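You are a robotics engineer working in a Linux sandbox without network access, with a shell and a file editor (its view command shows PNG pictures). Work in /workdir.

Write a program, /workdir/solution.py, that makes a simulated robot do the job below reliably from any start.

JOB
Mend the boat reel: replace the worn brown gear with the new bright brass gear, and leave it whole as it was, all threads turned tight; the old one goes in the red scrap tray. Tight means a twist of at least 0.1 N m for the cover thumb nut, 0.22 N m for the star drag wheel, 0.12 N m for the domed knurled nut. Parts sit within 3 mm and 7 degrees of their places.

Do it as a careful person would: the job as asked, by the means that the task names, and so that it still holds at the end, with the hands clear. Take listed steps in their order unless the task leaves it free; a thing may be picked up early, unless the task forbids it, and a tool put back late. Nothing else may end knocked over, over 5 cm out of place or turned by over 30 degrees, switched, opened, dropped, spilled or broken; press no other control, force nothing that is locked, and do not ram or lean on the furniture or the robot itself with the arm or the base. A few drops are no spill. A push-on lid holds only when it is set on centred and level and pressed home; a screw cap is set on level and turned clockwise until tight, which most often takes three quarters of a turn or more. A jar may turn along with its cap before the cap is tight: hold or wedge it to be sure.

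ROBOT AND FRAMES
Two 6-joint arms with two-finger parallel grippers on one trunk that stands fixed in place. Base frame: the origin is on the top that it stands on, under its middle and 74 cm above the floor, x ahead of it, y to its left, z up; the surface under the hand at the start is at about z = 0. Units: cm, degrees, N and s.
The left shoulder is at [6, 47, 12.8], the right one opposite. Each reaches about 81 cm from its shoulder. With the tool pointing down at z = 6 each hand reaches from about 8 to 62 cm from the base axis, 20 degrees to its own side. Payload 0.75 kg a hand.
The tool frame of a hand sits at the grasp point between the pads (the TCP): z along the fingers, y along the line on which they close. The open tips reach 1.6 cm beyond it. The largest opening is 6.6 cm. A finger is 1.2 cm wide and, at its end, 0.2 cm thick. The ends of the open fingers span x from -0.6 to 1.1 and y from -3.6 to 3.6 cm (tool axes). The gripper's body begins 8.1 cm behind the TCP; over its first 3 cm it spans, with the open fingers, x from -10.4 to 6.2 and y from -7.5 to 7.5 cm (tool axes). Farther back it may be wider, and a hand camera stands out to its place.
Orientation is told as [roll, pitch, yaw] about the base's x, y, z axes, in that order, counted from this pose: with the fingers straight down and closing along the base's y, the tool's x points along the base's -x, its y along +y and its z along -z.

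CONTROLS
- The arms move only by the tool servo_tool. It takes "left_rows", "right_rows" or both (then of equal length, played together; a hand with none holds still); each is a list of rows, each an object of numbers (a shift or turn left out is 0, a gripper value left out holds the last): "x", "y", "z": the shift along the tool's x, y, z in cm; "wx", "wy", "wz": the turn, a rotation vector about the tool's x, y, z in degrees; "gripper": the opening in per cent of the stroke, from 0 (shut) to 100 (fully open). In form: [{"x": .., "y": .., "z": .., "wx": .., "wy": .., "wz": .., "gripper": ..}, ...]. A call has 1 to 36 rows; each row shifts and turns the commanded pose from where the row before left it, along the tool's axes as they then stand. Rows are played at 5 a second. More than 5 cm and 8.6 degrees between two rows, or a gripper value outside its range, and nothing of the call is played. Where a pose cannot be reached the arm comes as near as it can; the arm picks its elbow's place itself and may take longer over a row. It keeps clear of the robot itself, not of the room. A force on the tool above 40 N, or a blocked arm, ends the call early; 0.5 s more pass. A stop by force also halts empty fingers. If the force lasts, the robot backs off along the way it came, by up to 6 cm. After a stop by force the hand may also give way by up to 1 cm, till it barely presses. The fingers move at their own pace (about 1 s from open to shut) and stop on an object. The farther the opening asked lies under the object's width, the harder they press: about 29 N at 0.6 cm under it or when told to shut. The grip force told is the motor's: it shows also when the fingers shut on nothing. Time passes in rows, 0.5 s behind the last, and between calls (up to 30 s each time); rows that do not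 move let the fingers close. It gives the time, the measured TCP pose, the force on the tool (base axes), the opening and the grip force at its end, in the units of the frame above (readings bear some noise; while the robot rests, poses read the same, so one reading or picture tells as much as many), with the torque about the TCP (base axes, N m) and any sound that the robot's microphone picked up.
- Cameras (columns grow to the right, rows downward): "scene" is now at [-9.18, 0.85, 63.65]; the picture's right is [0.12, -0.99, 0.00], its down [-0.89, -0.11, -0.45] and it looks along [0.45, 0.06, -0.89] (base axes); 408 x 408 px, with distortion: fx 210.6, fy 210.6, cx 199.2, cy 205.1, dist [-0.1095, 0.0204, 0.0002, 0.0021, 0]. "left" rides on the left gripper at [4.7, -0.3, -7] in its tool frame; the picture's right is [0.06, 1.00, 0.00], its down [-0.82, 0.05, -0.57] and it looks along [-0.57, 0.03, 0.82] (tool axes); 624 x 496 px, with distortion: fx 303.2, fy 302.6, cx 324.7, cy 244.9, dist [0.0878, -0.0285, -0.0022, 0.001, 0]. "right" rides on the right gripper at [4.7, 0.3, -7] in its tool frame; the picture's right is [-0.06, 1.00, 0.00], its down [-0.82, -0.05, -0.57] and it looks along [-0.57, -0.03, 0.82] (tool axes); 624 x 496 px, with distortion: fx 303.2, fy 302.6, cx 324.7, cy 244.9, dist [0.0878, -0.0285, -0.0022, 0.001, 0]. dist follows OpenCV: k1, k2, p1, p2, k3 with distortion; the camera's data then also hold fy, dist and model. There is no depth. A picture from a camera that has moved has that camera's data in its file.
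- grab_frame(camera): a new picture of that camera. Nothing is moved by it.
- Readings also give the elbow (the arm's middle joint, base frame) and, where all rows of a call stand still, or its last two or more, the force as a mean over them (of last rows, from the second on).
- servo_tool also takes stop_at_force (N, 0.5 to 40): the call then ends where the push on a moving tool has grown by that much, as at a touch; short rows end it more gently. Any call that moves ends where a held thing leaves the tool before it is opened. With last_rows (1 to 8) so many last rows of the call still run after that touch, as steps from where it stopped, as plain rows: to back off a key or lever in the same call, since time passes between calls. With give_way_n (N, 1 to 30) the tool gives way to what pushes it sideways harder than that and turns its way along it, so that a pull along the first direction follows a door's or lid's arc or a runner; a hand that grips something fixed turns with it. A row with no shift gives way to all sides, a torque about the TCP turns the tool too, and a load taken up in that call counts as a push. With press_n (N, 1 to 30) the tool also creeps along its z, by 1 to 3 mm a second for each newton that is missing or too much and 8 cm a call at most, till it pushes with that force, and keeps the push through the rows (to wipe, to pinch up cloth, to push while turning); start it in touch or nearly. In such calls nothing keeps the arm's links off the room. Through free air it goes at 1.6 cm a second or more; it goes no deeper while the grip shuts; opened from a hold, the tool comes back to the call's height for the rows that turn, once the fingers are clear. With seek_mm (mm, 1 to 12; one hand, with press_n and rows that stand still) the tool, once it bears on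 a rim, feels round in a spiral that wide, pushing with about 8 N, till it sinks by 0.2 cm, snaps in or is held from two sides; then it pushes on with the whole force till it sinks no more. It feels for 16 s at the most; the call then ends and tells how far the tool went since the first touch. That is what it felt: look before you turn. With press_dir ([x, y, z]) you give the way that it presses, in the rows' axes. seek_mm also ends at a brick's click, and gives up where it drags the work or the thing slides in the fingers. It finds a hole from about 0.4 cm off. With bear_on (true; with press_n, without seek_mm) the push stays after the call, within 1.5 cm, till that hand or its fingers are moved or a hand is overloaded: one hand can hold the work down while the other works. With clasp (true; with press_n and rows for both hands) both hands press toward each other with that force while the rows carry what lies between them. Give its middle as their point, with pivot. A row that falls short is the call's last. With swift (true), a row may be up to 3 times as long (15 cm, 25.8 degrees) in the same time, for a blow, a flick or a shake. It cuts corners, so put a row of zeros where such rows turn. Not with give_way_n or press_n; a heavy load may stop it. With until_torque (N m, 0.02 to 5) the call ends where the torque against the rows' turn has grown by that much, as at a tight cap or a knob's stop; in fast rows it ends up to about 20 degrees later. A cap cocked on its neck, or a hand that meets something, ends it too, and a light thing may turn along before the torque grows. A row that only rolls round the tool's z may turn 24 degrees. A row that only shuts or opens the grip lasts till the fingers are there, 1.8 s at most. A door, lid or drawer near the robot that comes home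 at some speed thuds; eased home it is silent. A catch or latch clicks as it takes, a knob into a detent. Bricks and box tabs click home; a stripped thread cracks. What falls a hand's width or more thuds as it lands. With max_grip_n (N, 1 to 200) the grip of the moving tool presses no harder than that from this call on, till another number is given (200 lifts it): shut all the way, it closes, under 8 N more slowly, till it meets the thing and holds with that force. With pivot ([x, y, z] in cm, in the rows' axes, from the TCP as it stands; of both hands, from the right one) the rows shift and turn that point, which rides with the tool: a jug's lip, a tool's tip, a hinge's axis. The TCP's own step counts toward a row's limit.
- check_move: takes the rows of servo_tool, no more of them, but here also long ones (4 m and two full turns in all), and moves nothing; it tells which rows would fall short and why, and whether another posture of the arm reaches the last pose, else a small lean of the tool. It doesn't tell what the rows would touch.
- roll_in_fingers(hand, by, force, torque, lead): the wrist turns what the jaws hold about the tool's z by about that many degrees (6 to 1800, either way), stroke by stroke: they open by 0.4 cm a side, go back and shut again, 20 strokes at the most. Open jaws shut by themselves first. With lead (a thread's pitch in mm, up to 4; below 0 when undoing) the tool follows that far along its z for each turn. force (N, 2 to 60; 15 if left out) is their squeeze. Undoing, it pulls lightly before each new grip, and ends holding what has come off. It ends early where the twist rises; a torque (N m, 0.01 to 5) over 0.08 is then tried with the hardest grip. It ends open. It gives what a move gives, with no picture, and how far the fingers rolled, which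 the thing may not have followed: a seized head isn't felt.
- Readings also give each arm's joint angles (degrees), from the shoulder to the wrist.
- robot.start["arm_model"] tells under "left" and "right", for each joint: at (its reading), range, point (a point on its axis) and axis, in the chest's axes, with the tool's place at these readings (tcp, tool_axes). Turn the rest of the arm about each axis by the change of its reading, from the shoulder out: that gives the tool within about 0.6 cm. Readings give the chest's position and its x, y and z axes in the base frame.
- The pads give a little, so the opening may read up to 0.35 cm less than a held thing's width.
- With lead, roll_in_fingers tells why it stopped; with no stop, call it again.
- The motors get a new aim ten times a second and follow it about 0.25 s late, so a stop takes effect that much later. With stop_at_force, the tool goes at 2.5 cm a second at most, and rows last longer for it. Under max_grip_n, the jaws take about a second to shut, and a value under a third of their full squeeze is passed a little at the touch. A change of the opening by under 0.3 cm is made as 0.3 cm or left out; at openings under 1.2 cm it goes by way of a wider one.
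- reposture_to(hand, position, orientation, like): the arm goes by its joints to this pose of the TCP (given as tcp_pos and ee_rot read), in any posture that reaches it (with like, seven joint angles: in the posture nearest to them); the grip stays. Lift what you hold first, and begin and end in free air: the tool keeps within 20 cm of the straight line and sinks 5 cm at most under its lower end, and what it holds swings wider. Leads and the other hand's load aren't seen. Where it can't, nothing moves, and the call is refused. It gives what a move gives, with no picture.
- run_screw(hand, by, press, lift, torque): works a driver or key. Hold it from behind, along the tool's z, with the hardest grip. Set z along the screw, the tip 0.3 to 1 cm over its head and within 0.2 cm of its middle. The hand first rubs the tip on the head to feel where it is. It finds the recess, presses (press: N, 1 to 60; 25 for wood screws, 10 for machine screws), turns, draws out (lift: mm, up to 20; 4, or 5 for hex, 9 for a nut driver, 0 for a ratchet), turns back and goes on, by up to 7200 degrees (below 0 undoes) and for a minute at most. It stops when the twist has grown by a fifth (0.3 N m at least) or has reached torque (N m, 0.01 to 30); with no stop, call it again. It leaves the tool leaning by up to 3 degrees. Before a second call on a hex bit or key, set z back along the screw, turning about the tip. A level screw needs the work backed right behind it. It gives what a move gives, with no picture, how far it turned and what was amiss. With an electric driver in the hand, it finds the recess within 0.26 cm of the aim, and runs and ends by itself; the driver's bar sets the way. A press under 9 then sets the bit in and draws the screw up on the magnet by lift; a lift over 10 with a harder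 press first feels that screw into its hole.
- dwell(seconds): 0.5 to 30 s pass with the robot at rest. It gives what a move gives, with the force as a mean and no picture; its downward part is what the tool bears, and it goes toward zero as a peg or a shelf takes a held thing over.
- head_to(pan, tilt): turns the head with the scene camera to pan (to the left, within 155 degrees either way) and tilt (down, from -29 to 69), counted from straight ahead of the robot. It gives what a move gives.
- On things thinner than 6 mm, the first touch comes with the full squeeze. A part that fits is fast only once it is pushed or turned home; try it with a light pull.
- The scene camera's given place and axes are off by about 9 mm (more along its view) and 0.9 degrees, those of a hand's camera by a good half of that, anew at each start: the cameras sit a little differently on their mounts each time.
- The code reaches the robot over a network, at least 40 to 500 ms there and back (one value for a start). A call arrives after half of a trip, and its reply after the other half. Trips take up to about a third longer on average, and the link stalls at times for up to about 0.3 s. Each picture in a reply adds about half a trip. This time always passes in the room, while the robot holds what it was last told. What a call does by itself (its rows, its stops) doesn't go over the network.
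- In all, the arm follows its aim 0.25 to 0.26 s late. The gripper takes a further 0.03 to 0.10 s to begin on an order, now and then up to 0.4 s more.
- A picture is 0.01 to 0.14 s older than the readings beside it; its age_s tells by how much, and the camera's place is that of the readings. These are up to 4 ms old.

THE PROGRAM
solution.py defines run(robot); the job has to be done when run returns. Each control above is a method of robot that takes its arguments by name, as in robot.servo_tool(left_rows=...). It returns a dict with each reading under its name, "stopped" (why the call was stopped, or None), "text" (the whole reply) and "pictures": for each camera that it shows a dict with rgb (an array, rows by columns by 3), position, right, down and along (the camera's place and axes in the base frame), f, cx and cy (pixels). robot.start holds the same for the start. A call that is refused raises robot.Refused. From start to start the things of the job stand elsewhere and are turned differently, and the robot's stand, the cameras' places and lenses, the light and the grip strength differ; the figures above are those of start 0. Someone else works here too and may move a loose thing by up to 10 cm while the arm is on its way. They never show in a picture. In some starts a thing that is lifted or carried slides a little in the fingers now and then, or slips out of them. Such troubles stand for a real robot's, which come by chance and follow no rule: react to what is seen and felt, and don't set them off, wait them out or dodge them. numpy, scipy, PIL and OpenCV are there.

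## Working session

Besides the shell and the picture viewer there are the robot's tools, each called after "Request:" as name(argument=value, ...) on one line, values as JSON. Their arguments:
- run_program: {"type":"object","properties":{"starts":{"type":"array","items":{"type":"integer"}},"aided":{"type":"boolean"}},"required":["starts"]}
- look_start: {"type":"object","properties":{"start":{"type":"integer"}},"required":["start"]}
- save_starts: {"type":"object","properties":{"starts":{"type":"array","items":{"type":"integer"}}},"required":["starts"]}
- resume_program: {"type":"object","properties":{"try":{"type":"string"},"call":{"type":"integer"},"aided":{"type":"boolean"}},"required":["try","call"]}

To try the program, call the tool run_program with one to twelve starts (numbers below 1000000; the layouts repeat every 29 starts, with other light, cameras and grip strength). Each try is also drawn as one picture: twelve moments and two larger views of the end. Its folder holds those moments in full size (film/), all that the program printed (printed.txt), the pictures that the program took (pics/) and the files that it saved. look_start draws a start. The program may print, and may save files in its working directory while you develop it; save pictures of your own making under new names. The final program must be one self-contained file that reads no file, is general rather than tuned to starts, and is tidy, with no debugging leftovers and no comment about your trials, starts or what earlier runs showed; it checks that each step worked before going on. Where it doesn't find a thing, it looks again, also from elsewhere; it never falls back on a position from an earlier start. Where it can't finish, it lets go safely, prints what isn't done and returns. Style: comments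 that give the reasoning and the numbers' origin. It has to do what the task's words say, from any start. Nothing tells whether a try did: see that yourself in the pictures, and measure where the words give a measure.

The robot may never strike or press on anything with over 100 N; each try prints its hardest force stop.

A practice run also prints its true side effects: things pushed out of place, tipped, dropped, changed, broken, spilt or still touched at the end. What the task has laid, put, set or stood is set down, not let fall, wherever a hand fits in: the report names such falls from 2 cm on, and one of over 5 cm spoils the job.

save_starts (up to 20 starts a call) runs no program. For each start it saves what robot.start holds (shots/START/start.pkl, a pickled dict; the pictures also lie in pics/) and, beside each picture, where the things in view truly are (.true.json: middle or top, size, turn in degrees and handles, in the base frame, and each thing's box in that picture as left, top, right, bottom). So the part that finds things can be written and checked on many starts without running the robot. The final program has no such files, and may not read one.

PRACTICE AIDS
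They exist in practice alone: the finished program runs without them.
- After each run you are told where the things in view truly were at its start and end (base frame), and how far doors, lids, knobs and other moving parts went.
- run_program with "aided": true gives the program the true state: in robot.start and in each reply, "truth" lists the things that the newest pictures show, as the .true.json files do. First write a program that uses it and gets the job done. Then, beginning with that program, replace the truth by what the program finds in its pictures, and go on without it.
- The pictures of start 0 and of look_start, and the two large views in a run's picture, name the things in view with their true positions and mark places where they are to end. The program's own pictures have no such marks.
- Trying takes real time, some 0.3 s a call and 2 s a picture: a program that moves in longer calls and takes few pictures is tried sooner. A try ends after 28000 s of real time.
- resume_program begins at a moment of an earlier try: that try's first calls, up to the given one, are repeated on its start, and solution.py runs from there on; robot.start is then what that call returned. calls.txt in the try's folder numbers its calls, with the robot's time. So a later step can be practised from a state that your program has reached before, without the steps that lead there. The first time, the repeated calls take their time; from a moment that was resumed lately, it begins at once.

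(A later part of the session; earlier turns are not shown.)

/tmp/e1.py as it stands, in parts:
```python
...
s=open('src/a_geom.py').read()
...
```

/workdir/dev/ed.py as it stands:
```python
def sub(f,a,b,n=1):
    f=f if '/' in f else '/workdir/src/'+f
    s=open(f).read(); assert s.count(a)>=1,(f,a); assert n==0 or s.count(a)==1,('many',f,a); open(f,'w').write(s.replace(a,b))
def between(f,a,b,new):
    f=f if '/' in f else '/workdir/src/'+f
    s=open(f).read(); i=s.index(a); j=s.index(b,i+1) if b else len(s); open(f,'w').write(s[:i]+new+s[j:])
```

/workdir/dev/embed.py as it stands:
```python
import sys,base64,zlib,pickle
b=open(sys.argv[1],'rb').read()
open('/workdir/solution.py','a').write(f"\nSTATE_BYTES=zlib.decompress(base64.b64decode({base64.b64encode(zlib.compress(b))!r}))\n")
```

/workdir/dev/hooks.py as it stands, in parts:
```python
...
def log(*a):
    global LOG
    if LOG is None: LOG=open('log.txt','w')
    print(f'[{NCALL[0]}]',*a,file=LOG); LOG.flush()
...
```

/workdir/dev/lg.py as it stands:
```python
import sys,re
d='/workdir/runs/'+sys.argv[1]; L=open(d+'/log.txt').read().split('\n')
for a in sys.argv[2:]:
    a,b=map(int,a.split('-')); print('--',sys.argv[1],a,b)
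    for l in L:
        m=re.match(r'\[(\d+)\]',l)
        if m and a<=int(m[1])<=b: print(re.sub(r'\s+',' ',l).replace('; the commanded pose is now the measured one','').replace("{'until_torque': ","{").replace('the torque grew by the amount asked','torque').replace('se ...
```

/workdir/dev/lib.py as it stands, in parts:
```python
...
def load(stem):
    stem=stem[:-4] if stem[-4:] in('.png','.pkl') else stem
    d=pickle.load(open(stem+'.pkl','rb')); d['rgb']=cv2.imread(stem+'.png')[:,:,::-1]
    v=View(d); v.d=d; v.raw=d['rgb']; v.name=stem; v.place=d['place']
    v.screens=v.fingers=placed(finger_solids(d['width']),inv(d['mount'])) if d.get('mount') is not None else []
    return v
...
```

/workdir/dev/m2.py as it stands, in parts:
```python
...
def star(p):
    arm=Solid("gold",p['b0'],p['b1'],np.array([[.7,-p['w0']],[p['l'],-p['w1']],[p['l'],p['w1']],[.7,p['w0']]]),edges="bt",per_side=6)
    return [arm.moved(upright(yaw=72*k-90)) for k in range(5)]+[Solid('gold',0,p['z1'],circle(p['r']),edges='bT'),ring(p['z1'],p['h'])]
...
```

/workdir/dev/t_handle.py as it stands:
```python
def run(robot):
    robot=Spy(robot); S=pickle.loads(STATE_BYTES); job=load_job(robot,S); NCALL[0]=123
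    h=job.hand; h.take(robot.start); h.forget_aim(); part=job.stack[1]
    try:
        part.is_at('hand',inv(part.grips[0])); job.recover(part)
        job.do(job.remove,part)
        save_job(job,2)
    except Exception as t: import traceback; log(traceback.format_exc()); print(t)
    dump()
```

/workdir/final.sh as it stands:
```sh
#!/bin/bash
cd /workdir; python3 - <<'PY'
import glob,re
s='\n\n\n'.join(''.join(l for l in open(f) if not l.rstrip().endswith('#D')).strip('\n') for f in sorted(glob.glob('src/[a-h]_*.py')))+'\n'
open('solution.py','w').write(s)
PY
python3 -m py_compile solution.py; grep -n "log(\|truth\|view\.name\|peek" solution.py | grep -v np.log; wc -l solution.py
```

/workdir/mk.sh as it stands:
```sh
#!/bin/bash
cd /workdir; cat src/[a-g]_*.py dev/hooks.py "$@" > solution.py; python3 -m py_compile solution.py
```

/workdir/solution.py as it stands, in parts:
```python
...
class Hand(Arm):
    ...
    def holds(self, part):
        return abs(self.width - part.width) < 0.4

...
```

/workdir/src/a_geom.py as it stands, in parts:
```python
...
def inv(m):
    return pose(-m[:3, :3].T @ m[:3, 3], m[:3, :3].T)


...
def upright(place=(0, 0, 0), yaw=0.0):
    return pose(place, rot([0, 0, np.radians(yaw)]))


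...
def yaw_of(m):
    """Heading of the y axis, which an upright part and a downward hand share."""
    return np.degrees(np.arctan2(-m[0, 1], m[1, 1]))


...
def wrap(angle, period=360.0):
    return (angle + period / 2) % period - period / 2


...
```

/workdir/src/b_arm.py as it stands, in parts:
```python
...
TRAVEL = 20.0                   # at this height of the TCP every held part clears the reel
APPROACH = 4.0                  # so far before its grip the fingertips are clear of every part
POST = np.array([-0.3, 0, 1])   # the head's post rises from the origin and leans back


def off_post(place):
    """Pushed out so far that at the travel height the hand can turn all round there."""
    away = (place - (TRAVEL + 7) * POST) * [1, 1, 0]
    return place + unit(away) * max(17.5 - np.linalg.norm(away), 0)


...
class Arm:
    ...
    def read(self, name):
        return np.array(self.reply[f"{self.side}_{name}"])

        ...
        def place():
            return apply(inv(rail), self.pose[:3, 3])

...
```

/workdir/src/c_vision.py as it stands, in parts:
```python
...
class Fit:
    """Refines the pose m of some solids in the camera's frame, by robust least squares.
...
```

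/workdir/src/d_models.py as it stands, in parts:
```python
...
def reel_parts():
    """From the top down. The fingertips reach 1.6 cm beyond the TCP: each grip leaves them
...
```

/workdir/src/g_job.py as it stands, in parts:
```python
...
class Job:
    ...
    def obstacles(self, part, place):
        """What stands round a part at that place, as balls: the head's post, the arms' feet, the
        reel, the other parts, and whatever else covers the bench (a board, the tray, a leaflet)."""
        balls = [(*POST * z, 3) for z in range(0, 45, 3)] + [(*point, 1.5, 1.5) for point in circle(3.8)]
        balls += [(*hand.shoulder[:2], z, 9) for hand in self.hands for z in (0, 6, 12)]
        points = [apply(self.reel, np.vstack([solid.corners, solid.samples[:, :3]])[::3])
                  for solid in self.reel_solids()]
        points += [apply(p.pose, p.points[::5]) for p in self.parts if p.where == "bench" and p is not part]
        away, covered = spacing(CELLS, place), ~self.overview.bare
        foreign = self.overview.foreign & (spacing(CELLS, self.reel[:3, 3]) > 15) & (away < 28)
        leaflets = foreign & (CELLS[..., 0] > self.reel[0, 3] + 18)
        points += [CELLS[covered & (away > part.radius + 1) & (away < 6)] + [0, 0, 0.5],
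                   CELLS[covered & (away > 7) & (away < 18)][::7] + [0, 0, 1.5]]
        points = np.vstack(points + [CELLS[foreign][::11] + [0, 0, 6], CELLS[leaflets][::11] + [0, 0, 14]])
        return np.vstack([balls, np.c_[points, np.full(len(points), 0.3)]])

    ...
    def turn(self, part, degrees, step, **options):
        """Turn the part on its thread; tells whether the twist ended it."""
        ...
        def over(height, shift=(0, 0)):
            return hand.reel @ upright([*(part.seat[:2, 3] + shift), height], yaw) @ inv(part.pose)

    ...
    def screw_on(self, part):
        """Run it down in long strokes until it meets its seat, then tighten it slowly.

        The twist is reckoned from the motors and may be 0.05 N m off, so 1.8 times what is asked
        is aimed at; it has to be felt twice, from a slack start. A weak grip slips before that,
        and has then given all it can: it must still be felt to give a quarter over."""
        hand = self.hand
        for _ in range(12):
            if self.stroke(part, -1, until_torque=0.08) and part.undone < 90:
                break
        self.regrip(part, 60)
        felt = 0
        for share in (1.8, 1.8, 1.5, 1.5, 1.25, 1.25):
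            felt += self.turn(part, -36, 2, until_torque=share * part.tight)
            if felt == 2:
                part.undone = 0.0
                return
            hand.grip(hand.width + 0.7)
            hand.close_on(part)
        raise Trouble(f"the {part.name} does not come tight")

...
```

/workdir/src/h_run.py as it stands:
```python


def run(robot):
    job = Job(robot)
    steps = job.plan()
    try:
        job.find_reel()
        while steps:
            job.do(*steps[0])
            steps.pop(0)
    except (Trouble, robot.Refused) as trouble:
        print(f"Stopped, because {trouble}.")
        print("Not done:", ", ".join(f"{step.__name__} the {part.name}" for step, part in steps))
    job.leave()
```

View /workdir/m.png

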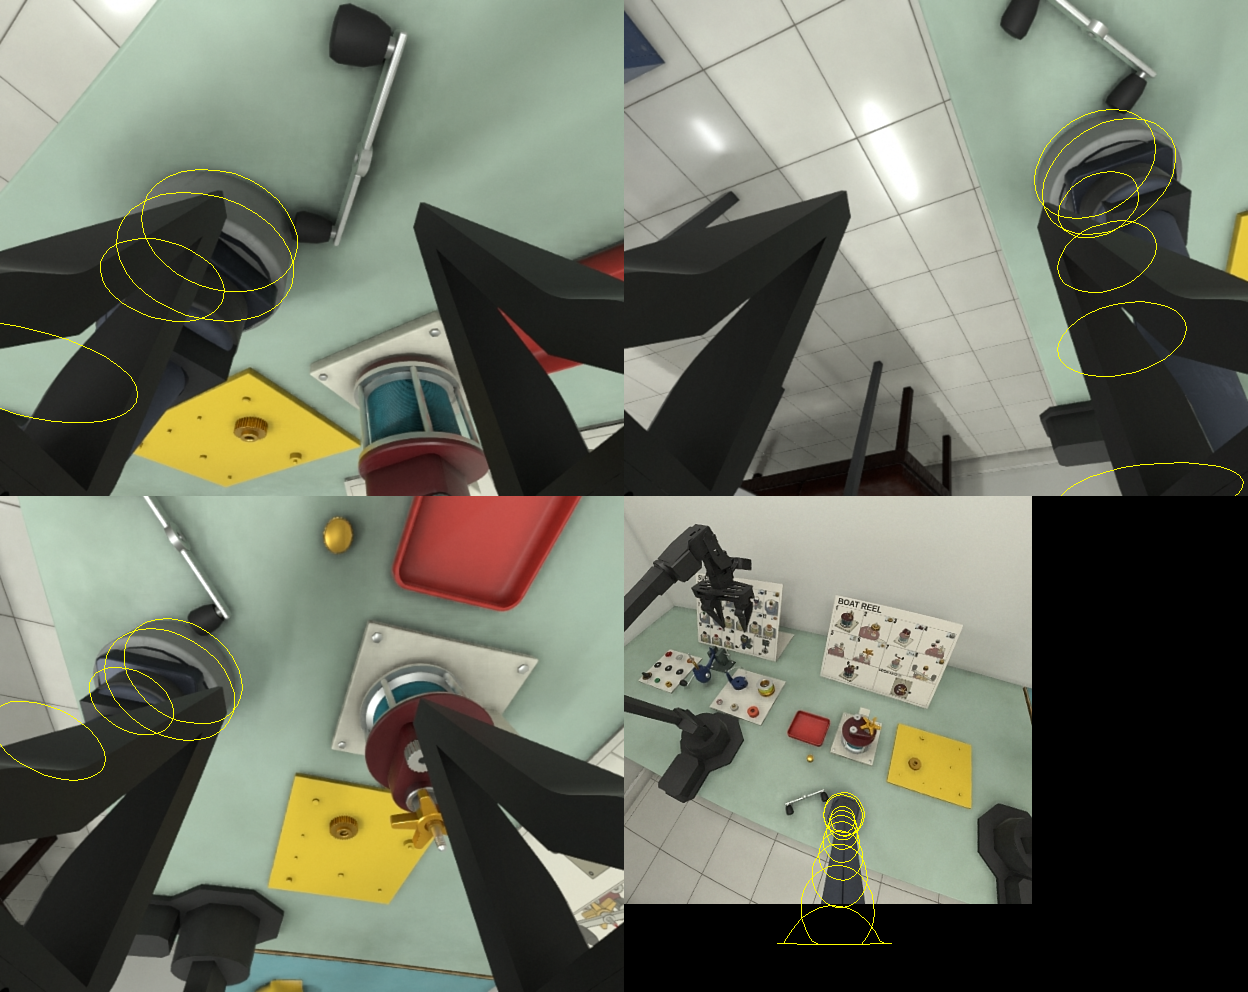

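```bash
cd /workdir && python3 - <<'E'
exec(open('dev/ed.py').read())
sub('b_arm.py','''POST = np.array([-0.3, 0, 1])   # the head's post rises from the origin and leans back
''','''

def post_at(height):
    """The head's post stands on the origin; the pictures show it leaning back above the chest."""
    return np.array([-0.4 * max(height - 13, 0), 0, height])
''')
sub('b_arm.py','(TRAVEL + 7) * POST','post_at(TRAVEL + 7)')
sub('b_arm.py','17.5 - np','17 - np')
sub('g_job.py','(*POST * z, 3)','(*post_at(z), 3)')
E
./mk.sh dev/t_handle.py && python3 dev/embed.py runs/049_start293/state_1.pkl
```

```text
(no output)
```

Request:
resume_program(try="049_start293", call=123, aided=true)

```text
start 293: the program ran to its end; ended at 437 s after 90 calls; force stops 0; side effects: none; picture: runs/051_start293/film.png
truly, at the start (base frame, cm): bright brass gear middle [20.4, -16.9, 1.6], turned -31.0 degrees; gear case cover middle [22.0, 1.0, 9.9], turned -90.0 degrees; twin knob handle middle [22.0, -0.3, 15.6], turned -90.0 degrees; cover thumb nut middle [24.1, 3.8, 11.3], turned -90.0 degrees; cover thumb nut middle [19.9, 3.8, 11.3], turned -90.0 degrees; star drag wheel middle [22.0, -0.5, 13.2], turned -90.0 degrees; domed knurled nut middle [22.0, -0.3, 15.3], turned -90.0 degrees; red scrap tray top [21.3, 18.0, 0.4], turned -90.0 degrees; yellow parts board middle [22.9, -22.3, 0.9], turned -91.0 degrees; red scrap tray middle [21.3, 18.0, 1.1], turned -90.0 degrees; leaflet middle [53.4, 1.3, 13.3], turned -92.0 degrees; surf reel spool middle [30.8, 38.8, 3.0], turned -90.0 degrees; clutch hood middle [20.3, 38.5, 1.7], turned -90.0 degrees; white parts board middle [27.2, 45.0, 0.8], turned -90.0 degrees; roller clutch middle [19.8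, 46.2, 1.6], turned -90.0 degrees
truly, at the end (base frame, cm): bright brass gear middle [20.4, -16.9, 1.6], turned -31.0 degrees; gear case cover middle [22.0, 1.0, 9.9], turned -90.0 degrees; twin knob handle middle [4.3, 19.9, 1.7], turned -4.0 degrees; cover thumb nut middle [24.1, 3.8, 11.3], turned -90.0 degrees; cover thumb nut middle [19.9, 3.8, 11.3], turned -90.0 degrees; star drag wheel middle [22.0, -0.5, 13.2], turned -90.0 degrees; domed knurled nut middle [11.9, 14.0, 0.8], turned -49.0 degrees; red scrap tray top [21.3, 18.0, 0.4], turned -90.0 degrees; red scrap tray middle [21.3, 18.0, 1.1], turned -90.0 degrees; clutch hood middle [20.3, 38.5, 1.7], turned -90.0 degrees; surf reel spool middle [30.8, 38.8, 3.0], turned -90.0 degrees; white parts board middle [27.2, 45.0, 0.8], turned -90.0 degrees; yellow parts board middle [22.9, -22.3, 0.9], turned -91.0 degrees; surf reel rotor middle [30.6, 50.5, 3.7], turned -90.0 degrees
```

```bash
cd /workdir && python3 dev/lg.py 051_start293 105-900 | grep -v check_move | cut -c1-170 | head -60
```

```text
-- 051_start293 105 900
[128] search handle p0128 [(0.53, array([ 0.57, 11.6 , 1.45]), 90)] TRUE [-0.3, 10.3, 1.0] y-50 t87
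[132] search handle p0132 [(0.53, array([ 0.57, 11.6 , 1.45]), 90)] TRUE [-0.3, 10.3, 1.0] y-50 t87
[136] search handle p0136 [(0.58, array([ 0.9 , 11.58, 1.45]), 90)] TRUE [-0.3, 10.3, 1.0] y-50 t87
[139] search handle scene [(0.73, array([ 0.44, 11.49, 1.45]), 90)] TRUE [-0.3, 10.3, 1.0] y-50 t87
[141] easiest 10.6 0 30
[143] onbench p0143 handle 0.55 [-0.35 10.54 1.03] lean 90 TRUE [-0.3, 10.3, 1.0] y-50 t87
[144] easiest 11.2 45 -32
[146] onbench p0146 handle 0.66 [-0.37 10.35 1.2 ] lean 83 TRUE [-0.3, 10.3, 1.0] y-50 t87
[147] easiest 10.3 45 -33
[157] picked handle 1.92 [-0.01 0.02 0.05 -0.14 -0.05 -0.05] skew -38
[158] spot handle [ 3.5 25. 0. ] 5.1305264284426855
[159] easiest 0.8 38 54
[161] inhand p0161 handle 0.72 [ 0.05 0.03 -0. -0.45 -0.64 -1.05]
[171] laid handle [ 3.55 25.12 -0.17 -0.24 0.92 -51.96]
[172] onbench p0172 handle 0.68 [ 3.41 25.31 1.53] lean 0 TRUE [3.4, 25.2, 1.7] y39 t0
[174] easiest 4.8 0 0
[176] onbench p0176 handle 0.69 [ 3.3 25.41 1.63] lean 0 TRUE [3.4, 25.2, 1.7] y39 t0
[177] easiest 0.4 0 -44
[179] onbench p0179 handle 0.62 [ 3.3 25.34 1.74] lean 0 TRUE [3.4, 25.2, 1.7] y39 t0
[180] easiest 2.4 0 135
[182] onbench p0182 handle 0.72 [ 3.22 25.31 1.68] lean 0 TRUE [3.4, 25.2, 1.7] y39 t0
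[183] easiest 1.1 0 136
[196] picked handle 1.69 [-0.07 0.09 0.02 0.47 0.25 -0.14] skew 0
[197] spot handle [ 4. 19.5 0. ] 1.3
[198] easiest 0.6 0 89
[200] inhand p0200 handle 0.94 [ 0. -0.04 -0.02 0.28 -0.07 -0.01]
[208] blocked 10 0.11 -0.08
[212] laid handle [ 4. 20.01 0.08 0.53 -0.7 85.62]
[213] onbench p0213 handle 0.67 [ 4.08 20.1 1.59] lean 0 TRUE [4.3, 19.9, 1.7] y-4 t0
[213] CHECKPOINT 2 t 436.2
```

```bash
cd /workdir && cp -r src backup/src_051; for s in 049_start290 049_start299 049_start302 049_start317; do n=$(grep "did not get hold of the star" runs/$s/log.txt | head -1 | sed 's/\[\([0-9]*\)\].*/\1/'); python3 dev/lg.py $s $((n-22))-$((n+55)) | grep -v ">>\| reel " | cut -c1-150; done
```

```text
-- 049_start290 973 1050
[974] onpin p0974 star drag wheel 0.77 [ -0.02 -0.02 0.01 1.28 -0.26 -35.93] TRUE [22.2, -0.2, 13.2] y19 t0
[978] turn star drag wheel -289 29 {0.08} Tz 0.07 w 5.49 [ 0.22 -0.38 1.57] 
[982] onpin p0982 star drag wheel 0.84 [ -0.02 -0.02 -0.07 1.05 -0.06 -34.86] TRUE [22.0, -0.1, 13.2] y92 t0
[986] turn star drag wheel -17 12 {0.08} Tz -0.22 w 5.46 [-0.36 -0.36 1.51] 
[989] onpin p0989 star drag wheel 0.81 [-0.02 -0.04 -0. 0.01 -0.35 20.77] TRUE [22.1, -0.1, 13.2] y75 t0
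[992] turn star drag wheel -36 -25 {0.396} Tz 0.0 w 4.41 [-0.6 -0.14 1.49] 
[995] TROUBLE the fingers did not get hold of the star drag wheel
[1000] onpin p1000 star drag wheel 0.92 [ 0. -0.01 -0.01 0.45 0.07 19.11] TRUE [22.1, -0.1, 13.2] y73 t0
[1013] onpin p1013 star drag wheel 0.83 [-0.02 -0.01 -0.02 0.41 -0.52 19.06] TRUE [22.1, -0.1, 13.2] y73 t0
[1019] turn star drag wheel -2 -27 {0.08} Tz -0.27 w 5.46 [-0.37 -0.27 1.62] 
[1022] onpin p1022 star drag wheel 0.85 [-0.02 -0.03 0.02 -0.16 -0.26 17.56] TRUE [22.1, -0.1, 13.2] y72 t0
[1027] turn star drag wheel -12 -39 {0.396} Tz -0.13 w 5.46 [-0.38 0.31 1.59] 
[1030] turn star drag wheel -2 -41 {0.396} Tz -0.36 w 5.46 [-0.33 0.27 1.58] 
[1033] onpin p1033 star drag wheel 0.87 [-0.01 0. 0.02 0.26 0.24 4.38] TRUE [22.1, -0.1, 13.2] y59 t0
[1033] CHECKPOINT 14 t 1409.0
[1033] STEP mount handle
[1035] easiest 4.2 0 0
[1037] onbench p1037 handle 0.74 [ 3.06 15.41 1.63] lean 0 TRUE [2.6, 15.3, 1.7] y-111 t0
[1038] easiest 0.3 0 -15
[1040] onbench p1040 handle 0.7 [ 3.04 15.43 1.69] lean 0 TRUE [2.6, 15.3, 1.7] y-111 t0
[1041] easiest 0.2 0 -15
[1050] picked handle 1.68 [ 0.1 0.01 -0.07 -0.21 0.03 -0.25] skew 0
-- 049_start299 986 1063
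[988] onpin p0988 star drag wheel 0.81 [ 0. -0.03 0.12 0.75 0.53 -23.32] TRUE [27.2, 4.5, 13.3] y-41 t0
[992] turn star drag wheel -288 261 {0.08} Tz 0.1 w 5.47 [ 0.32 -0.31 1.77] 
[996] onpin p0996 star drag wheel 0.79 [ 0. -0.03 0.02 0.94 0.77 -20.99] TRUE [27.2, 4.8, 13.2] y33 t0
[1000] turn star drag wheel -251 10 {0.08} Tz -0.31 w 5.45 [ 0.5 -0.08 1.68] 
[1003] onpin p1003 star drag wheel 0.82 [ 0.01 -0.02 0.04 0.53 0.1 17.49] TRUE [26.8, 4.8, 13.2] y143 t0
[1006] turn star drag wheel -37 -26 {0.396} Tz -0.04 w 2.83 [-0.04 0.3 1.77] 
[1008] TROUBLE the fingers did not get hold of the star drag wheel
[1013] onpin p1013 star drag wheel 0.88 [ 0.01 -0.01 -0. 0.51 0.38 16.2 ] TRUE [26.8, 4.8, 13.2] y142 t0
[1027] onpin p1027 star drag wheel 0.73 [-0.02 -0.01 -0.05 1.08 -0.67 16.83] TRUE [26.8, 4.8, 13.2] y142 t0
[1032] turn star drag wheel -2 -29 {0.08} Tz -0.28 w 5.45 [-0.36 -0.23 1.72] 
[1035] onpin p1035 star drag wheel 0.84 [-0.03 -0.03 0.03 0.31 -0.51 14.51] TRUE [26.8, 4.8, 13.2] y140 t0
[1038] turn star drag wheel -12 -41 {0.396} Tz -0.09 w 5.45 [-0.3 0.31 1.71] 
[1041] turn star drag wheel -2 -43 {0.396} Tz -0.37 w 5.47 [-0.28 0.26 1.69] 
[1044] onpin p1044 star drag wheel 0.79 [0.01 0. 0.05 0.86 0.08 3.85] TRUE [26.9, 4.9, 13.2] y130 t0
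[1044] CHECKPOINT 14 t 1570.6
[1044] STEP mount handle
[1046] easiest 4.1 0 0
[1048] onbench p1048 handle 0.69 [11.17 10.39 1.72] lean 0 TRUE [12.2, 10.7, 1.7] y-96 t0
[1049] easiest 0.1 0 -16
[1051] onbench p1051 handle 0.71 [11.11 10.34 1.74] lean 0 TRUE [12.2, 10.7, 1.7] y-96 t0
[1052] easiest 0.1 0 -15
[1062] picked handle 1.68 [ 0.09 -0.02 -0.01 0.23 0.02 -0.38] skew 0
-- 049_start302 1075 1152
[1077] turn star drag wheel -288 29 {0.08} Tz 0.06 w 5.46 [0.02 0.51 1.55] 
[1081] onpin p1081 star drag wheel 0.57 [ -0.01 0.05 -0.16 -2.73 -0.47 -38.11] TRUE [26.9, -5.5, 13.2] y-129 t0
[1087] turn star drag wheel -14 15 {0.08} Tz -0.23 w 5.47 [0.4 0.08 1.38] 
[1090] onpin p1090 star drag wheel 0.76 [ 0.03 0.02 0.02 -0.56 0.27 18.68] TRUE [26.8, -5.4, 13.2] y-143 t0
[1094] turn star drag wheel -37 -23 {0.396} Tz -0.22 w 4.5 [ 0.47 -0.26 1.47] 
[1097] TROUBLE the fingers did not get hold of the star drag wheel
[1102] onpin p1102 star drag wheel 0.9 [ 0. 0.01 -0.04 0.01 0.48 17.97] TRUE [26.8, -5.4, 13.2] y-144 t0
[1115] onpin p1115 star drag wheel 0.8 [ 0.01 0.05 -0.15 -0.34 1.01 18.19] TRUE [26.8, -5.4, 13.2] y-144 t0
[1122] turn star drag wheel -2 -25 {0.08} Tz -0.32 w 5.46 [0.38 0.03 1.3 ] 
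[1125] onpin p1125 star drag wheel 0.84 [ 0.03 0. -0.09 0.02 0.56 16.63] TRUE [26.8, -5.4, 13.2] y-146 t0
[1131] turn star drag wheel -9 -33 {0.396} Tz -0.15 w 5.46 [ 0.09 -0.54 1.49] 
[1134] turn star drag wheel -2 -36 {0.396} Tz -0.37 w 5.46 [ 0.08 -0.58 1.48] 
[1137] onpin p1137 star drag wheel 0.85 [ 0.01 0. -0.05 -0.22 0.49 6.4 ] TRUE [26.8, -5.4, 13.2] y-156 t0
[1137] CHECKPOINT 14 t 1599.1
[1137] STEP mount handle
[1139] easiest 4.2 0 0
[1141] onbench p1141 handle 0.57 [12.96 -9.06 1.61] lean 1 TRUE [13.2, -9.0, 1.7] y-70 t0
[1142] easiest 0.3 0 30
[1144] onbench p1144 handle 0.67 [12.99 -9.02 1.58] lean 0 TRUE [13.2, -9.0, 1.7] y-70 t0
[1145] easiest 0.1 0 30
-- 049_start317 1058 1135
[1061] turn star drag wheel -287 27 {0.08} Tz 0.04 w 5.47 [-0.05 0.64 1.66] 
[1065] onpin p1065 star drag wheel 0.56 [ 0.01 0.05 0.02 -1.42 1.06 30.64] TRUE [26.8, -5.5, 13.2] y-133 t0
[1070] turn star drag wheel -10 17 {0.08} Tz -0.28 w 5.47 [0.52 0.1 1.79] 
[1073] onpin p1073 star drag wheel 0.72 [-0.02 0.01 0.06 -0.73 -0.87 19.63] TRUE [26.8, -5.4, 13.2] y-143 t0
[1077] turn star drag wheel -36 -19 {0.396} Tz 0.07 w 4.33 [ 0.5 -0.19 1.67] 
[1080] TROUBLE the fingers did not get hold of the star drag wheel
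[1085] onpin p1085 star drag wheel 0.91 [-0. 0.01 -0.02 0.13 0.28 19.64] TRUE [26.8, -5.4, 13.2] y-142 t0
[1102] onpin p1102 star drag wheel 0.69 [ 0.01 0.06 -0.03 -0.53 0.9 20.08] TRUE [26.8, -5.4, 13.2] y-142 t0
[1105] turn star drag wheel -3 -21 {0.08} Tz -0.26 w 5.47 [0.4 0.02 1.58] 
[1108] onpin p1108 star drag wheel 0.79 [ 0.02 0.02 -0.01 0.02 -0.24 17.66] TRUE [26.8, -5.4, 13.2] y-144 t0
[1111] turn star drag wheel -14 -35 {0.396} Tz -0.09 w 5.47 [-0. -0.39 1.57] 
[1114] turn star drag wheel -2 -38 {0.396} Tz -0.42 w 5.47 [-0.01 -0.39 1.57] 
[1117] onpin p1117 star drag wheel 0.82 [ 0.01 0.01 -0.01 -0.42 0.05 3.88] TRUE [26.8, -5.4, 13.2] y-158 t0
[1117] CHECKPOINT 14 t 1692.3
[1117] STEP mount handle
[1119] easiest 4.2 0 0
[1121] onbench p1121 handle 0.6 [12.62 7.7 1.73] lean 0 TRUE [13.5, 7.3, 1.7] y-68 t0
[1122] easiest 0.3 0 30
[1124] onbench p1124 handle 0.71 [12.6 7.7 1.81] lean 0 TRUE [13.5, 7.3, 1.7] y-68 t0
[1125] easiest 0.1 0 30
```

```bash
cd /workdir && for r in $(ls runs | cut -c1-3 | uniq | tail -28); do a=$(grep -l "STEP mount handle" runs/${r}_*/log.txt 2>/dev/null | wc -l); b=$(grep -l "did not get hold of the star" runs/${r}_*/log.txt 2>/dev/null| wc -l); [ $a -gt 0 ] && echo -n "$r: $b/$a  "; done; echo; cat > /tmp/t5.py <<'E'
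exec(open('/workdir/dev/lib.py').read())
import re
for d in sorted(glob.glob('runs/04[59]_*')):
    if not os.path.exists(d+'/rec.pkl'): continue
    R=pickle.load(open(d+'/rec.pkl','rb')); L=open(d+'/log.txt').read()
    for i,r in enumerate(R):
        if abs(r['k'].get('until_torque',0)-.396)<.01:
            pics=[m for m in re.findall(r'onpin p(\d+) star',L) if int(m)<r['n']]
            if any(abs(x['k'].get('until_torque',0)-.396)<.01 and int(pics[-1])<x['n']<r['n'] for x in R): continue
            v=load(f'{d}/p{pics[-1]}'); part=reel_parts()[2]
            reel=inv(v.place)@v.d['reel']
            fs=[Fit(v,m,part.solids,v.screens,m,np.array([.3,.3,.1,1,1,10])) for m in [reel@part.seat@upright(yaw=y) for y in (10,20)]]
            f=max(fs,key=lambda f:f.quality); star=v.place@f.m
            # hand at the start of the turn, in the corrected frame
            j=[x for x in R if x['n']<int(pics[-1])][-1]
            H=v.d['tool']@inv(j['m'])@R[i-1]['m']; s=inv(H)@star
            print(d[5:],r['n'],'SNAP' if r['width']<5.2 else 'ok  ','q%.2f'%f.quality,'axis in hand',s[:3,3],'yaw %.1f'%wrap(yaw_of(H)-yaw_of(star@part.grips[0]),72),'w',R[i-1]['width'],'F',R[i-1]['m'][:3,:3].T@R[i-1]['w'][:3],'Tz',R[i-1]['w'][5],'turned %.0f'%np.degrees(r['q'][5]-r['q0'][5]))
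E
python3 /tmp/t5.py
```

```text
030: 0/1  031: 0/7  032: 0/8  039: 4/1  042: 1/8  045: 1/8  049: 4/9  
045_start1003 1073 ok   q0.29 axis in hand [-0.55 -0.    1.71] yaw 35.8 w 5.46 F [1.61 3.39 1.7 ] Tz 0.03 turned -10
045_start291 1135 ok   q0.82 axis in hand [-0.45  0.02  1.59] yaw -0.3 w 5.45 F [-12.    -7.4   -5.67] Tz -0.01 turned -11
045_start294 1018 ok   q0.80 axis in hand [-0.6  -0.04  1.62] yaw -0.3 w 5.46 F [3.28 2.56 0.33] Tz 0.03 turned -15
045_start295 973 ok   q0.41 axis in hand [-0.41 -0.05  1.8 ] yaw -6.1 w 5.46 F [-0.63 -7.43 -1.37] Tz 0.02 turned -11
045_start301 956 SNAP q0.91 axis in hand [-0.49 -0.    1.67] yaw -0.5 w 5.47 F [4.61 2.97 0.33] Tz -0.04 turned -37
045_start301 997 ok   q0.82 axis in hand [-0.34 -0.    1.56] yaw 0.1 w 5.47 F [-1.54 -2.54  0.28] Tz 0.03 turned -15
045_start304 1043 ok   q0.84 axis in hand [-0.43 -0.07  1.71] yaw 0.1 w 5.46 F [-4.15 -3.3  -0.02] Tz 0.02 turned -17
045_start315 1257 ok   q0.85 axis in hand [-0.55 -0.04  1.75] yaw -0.0 w 5.45 F [ 1.23 -0.12  0.41] Tz 0.01 turned -14
045_start318 1052 ok   q0.86 axis in hand [-0.46 -0.01  1.48] yaw -0.0 w 5.46 F [-8.2  -6.47 -3.  ] Tz 0.02 turned -18
049_start290 992 SNAP q0.79 axis in hand [-0.51  0.03  1.52] yaw -0.8 w 5.46 F [-2.93 -2.73 -3.88] Tz 0.03 turned -36
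049_start290 1027 ok   q0.80 axis in hand [-0.52  0.    1.55] yaw -0.2 w 5.46 F [-1.8  -1.58 -4.26] Tz 0.03 turned -12
049_start296 1001 ok   q0.84 axis in hand [-0.55  0.03  1.73] yaw 0.2 w 5.47 F [8.67 6.79 6.67] Tz -0.03 turned -16
049_start297 971 ok   q0.86 axis in hand [-0.57  0.01  1.59] yaw -0.0 w 5.48 F [ 3.77  2.5  -0.07] Tz 0.0 turned -17
049_start299 1006 SNAP q0.77 axis in hand [-0.56 -0.01  1.68] yaw 0.0 w 5.45 F [ 1.42 -0.24  0.5 ] Tz 0.05 turned -37
049_start299 1038 ok   q0.80 axis in hand [-0.47 -0.05  1.66] yaw 0.5 w 5.45 F [10.03  4.11  1.78] Tz -0.03 turned -12
049_start300 983 ok   q0.82 axis in hand [-0.49 -0.02  1.63] yaw -0.2 w 5.45 F [-3.23 -1.78  0.24] Tz -0.03 turned -19
049_start302 1094 SNAP q0.81 axis in hand [-0.52 -0.02  1.5 ] yaw -0.1 w 5.46 F [ 5.78  4.22 -0.18] Tz 0.0 turned -37
049_start302 1131 ok   q0.81 axis in hand [-0.55 -0.02  1.53] yaw 0.3 w 5.46 F [-0.6  -1.38  0.39] Tz 0.03 turned -9
049_start303 1000 ok   q0.90 axis in hand [-0.34 -0.    1.51] yaw 0.4 w 5.46 F [ 0.46 -4.3  -0.98] Tz 0.04 turned -13
049_start314 1045 ok   q0.33 axis in hand [-0.45 -0.03  1.54] yaw 31.7 w 5.46 F [-1.29 -6.51 -0.8 ] Tz 0.01 turned -13
049_start317 1077 SNAP q0.80 axis in hand [-0.5  -0.04  1.75] yaw -0.4 w 5.47 F [-3.79 -2.92 -3.62] Tz -0.06 turned -36
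049_start317 1111 ok   q0.81 axis in hand [-0.41 -0.02  1.6 ] yaw 0.0 w 5.47 F [1.25 0.66 0.13] Tz 0.01 turned -14
```

```bash
cd /workdir && python3 - <<'E'
exec(open('dev/ed.py').read())
sub('g_job.py','''        is aimed at; it has to be felt twice, from a slack start. A weak grip slips before that,
        and has then given all it can: it must still be felt to give a quarter over."""''','''        is aimed at (0.12 N m over at most); it has to be felt twice, from a slack start. A weak grip
        slips before that, and has then given all it can: it must still be felt to give a quarter over."""''')
sub('g_job.py','''            felt += self.turn(part, -36, 2, until_torque=share * part.tight)
''','''            twist = min(share * part.tight, part.tight + 0.12)
            felt += self.turn(part, -36, 2, until_torque=twist) and hand.holds(part)
''')
sub('h_run.py','''    except (Trouble, robot.Refused) as trouble:
''','''    except Exception as trouble:        # whatever it is, the hands must still let go safely
''')
E
./final.sh; awk 'length>120' solution.py
```

```text
1818 solution.py
```

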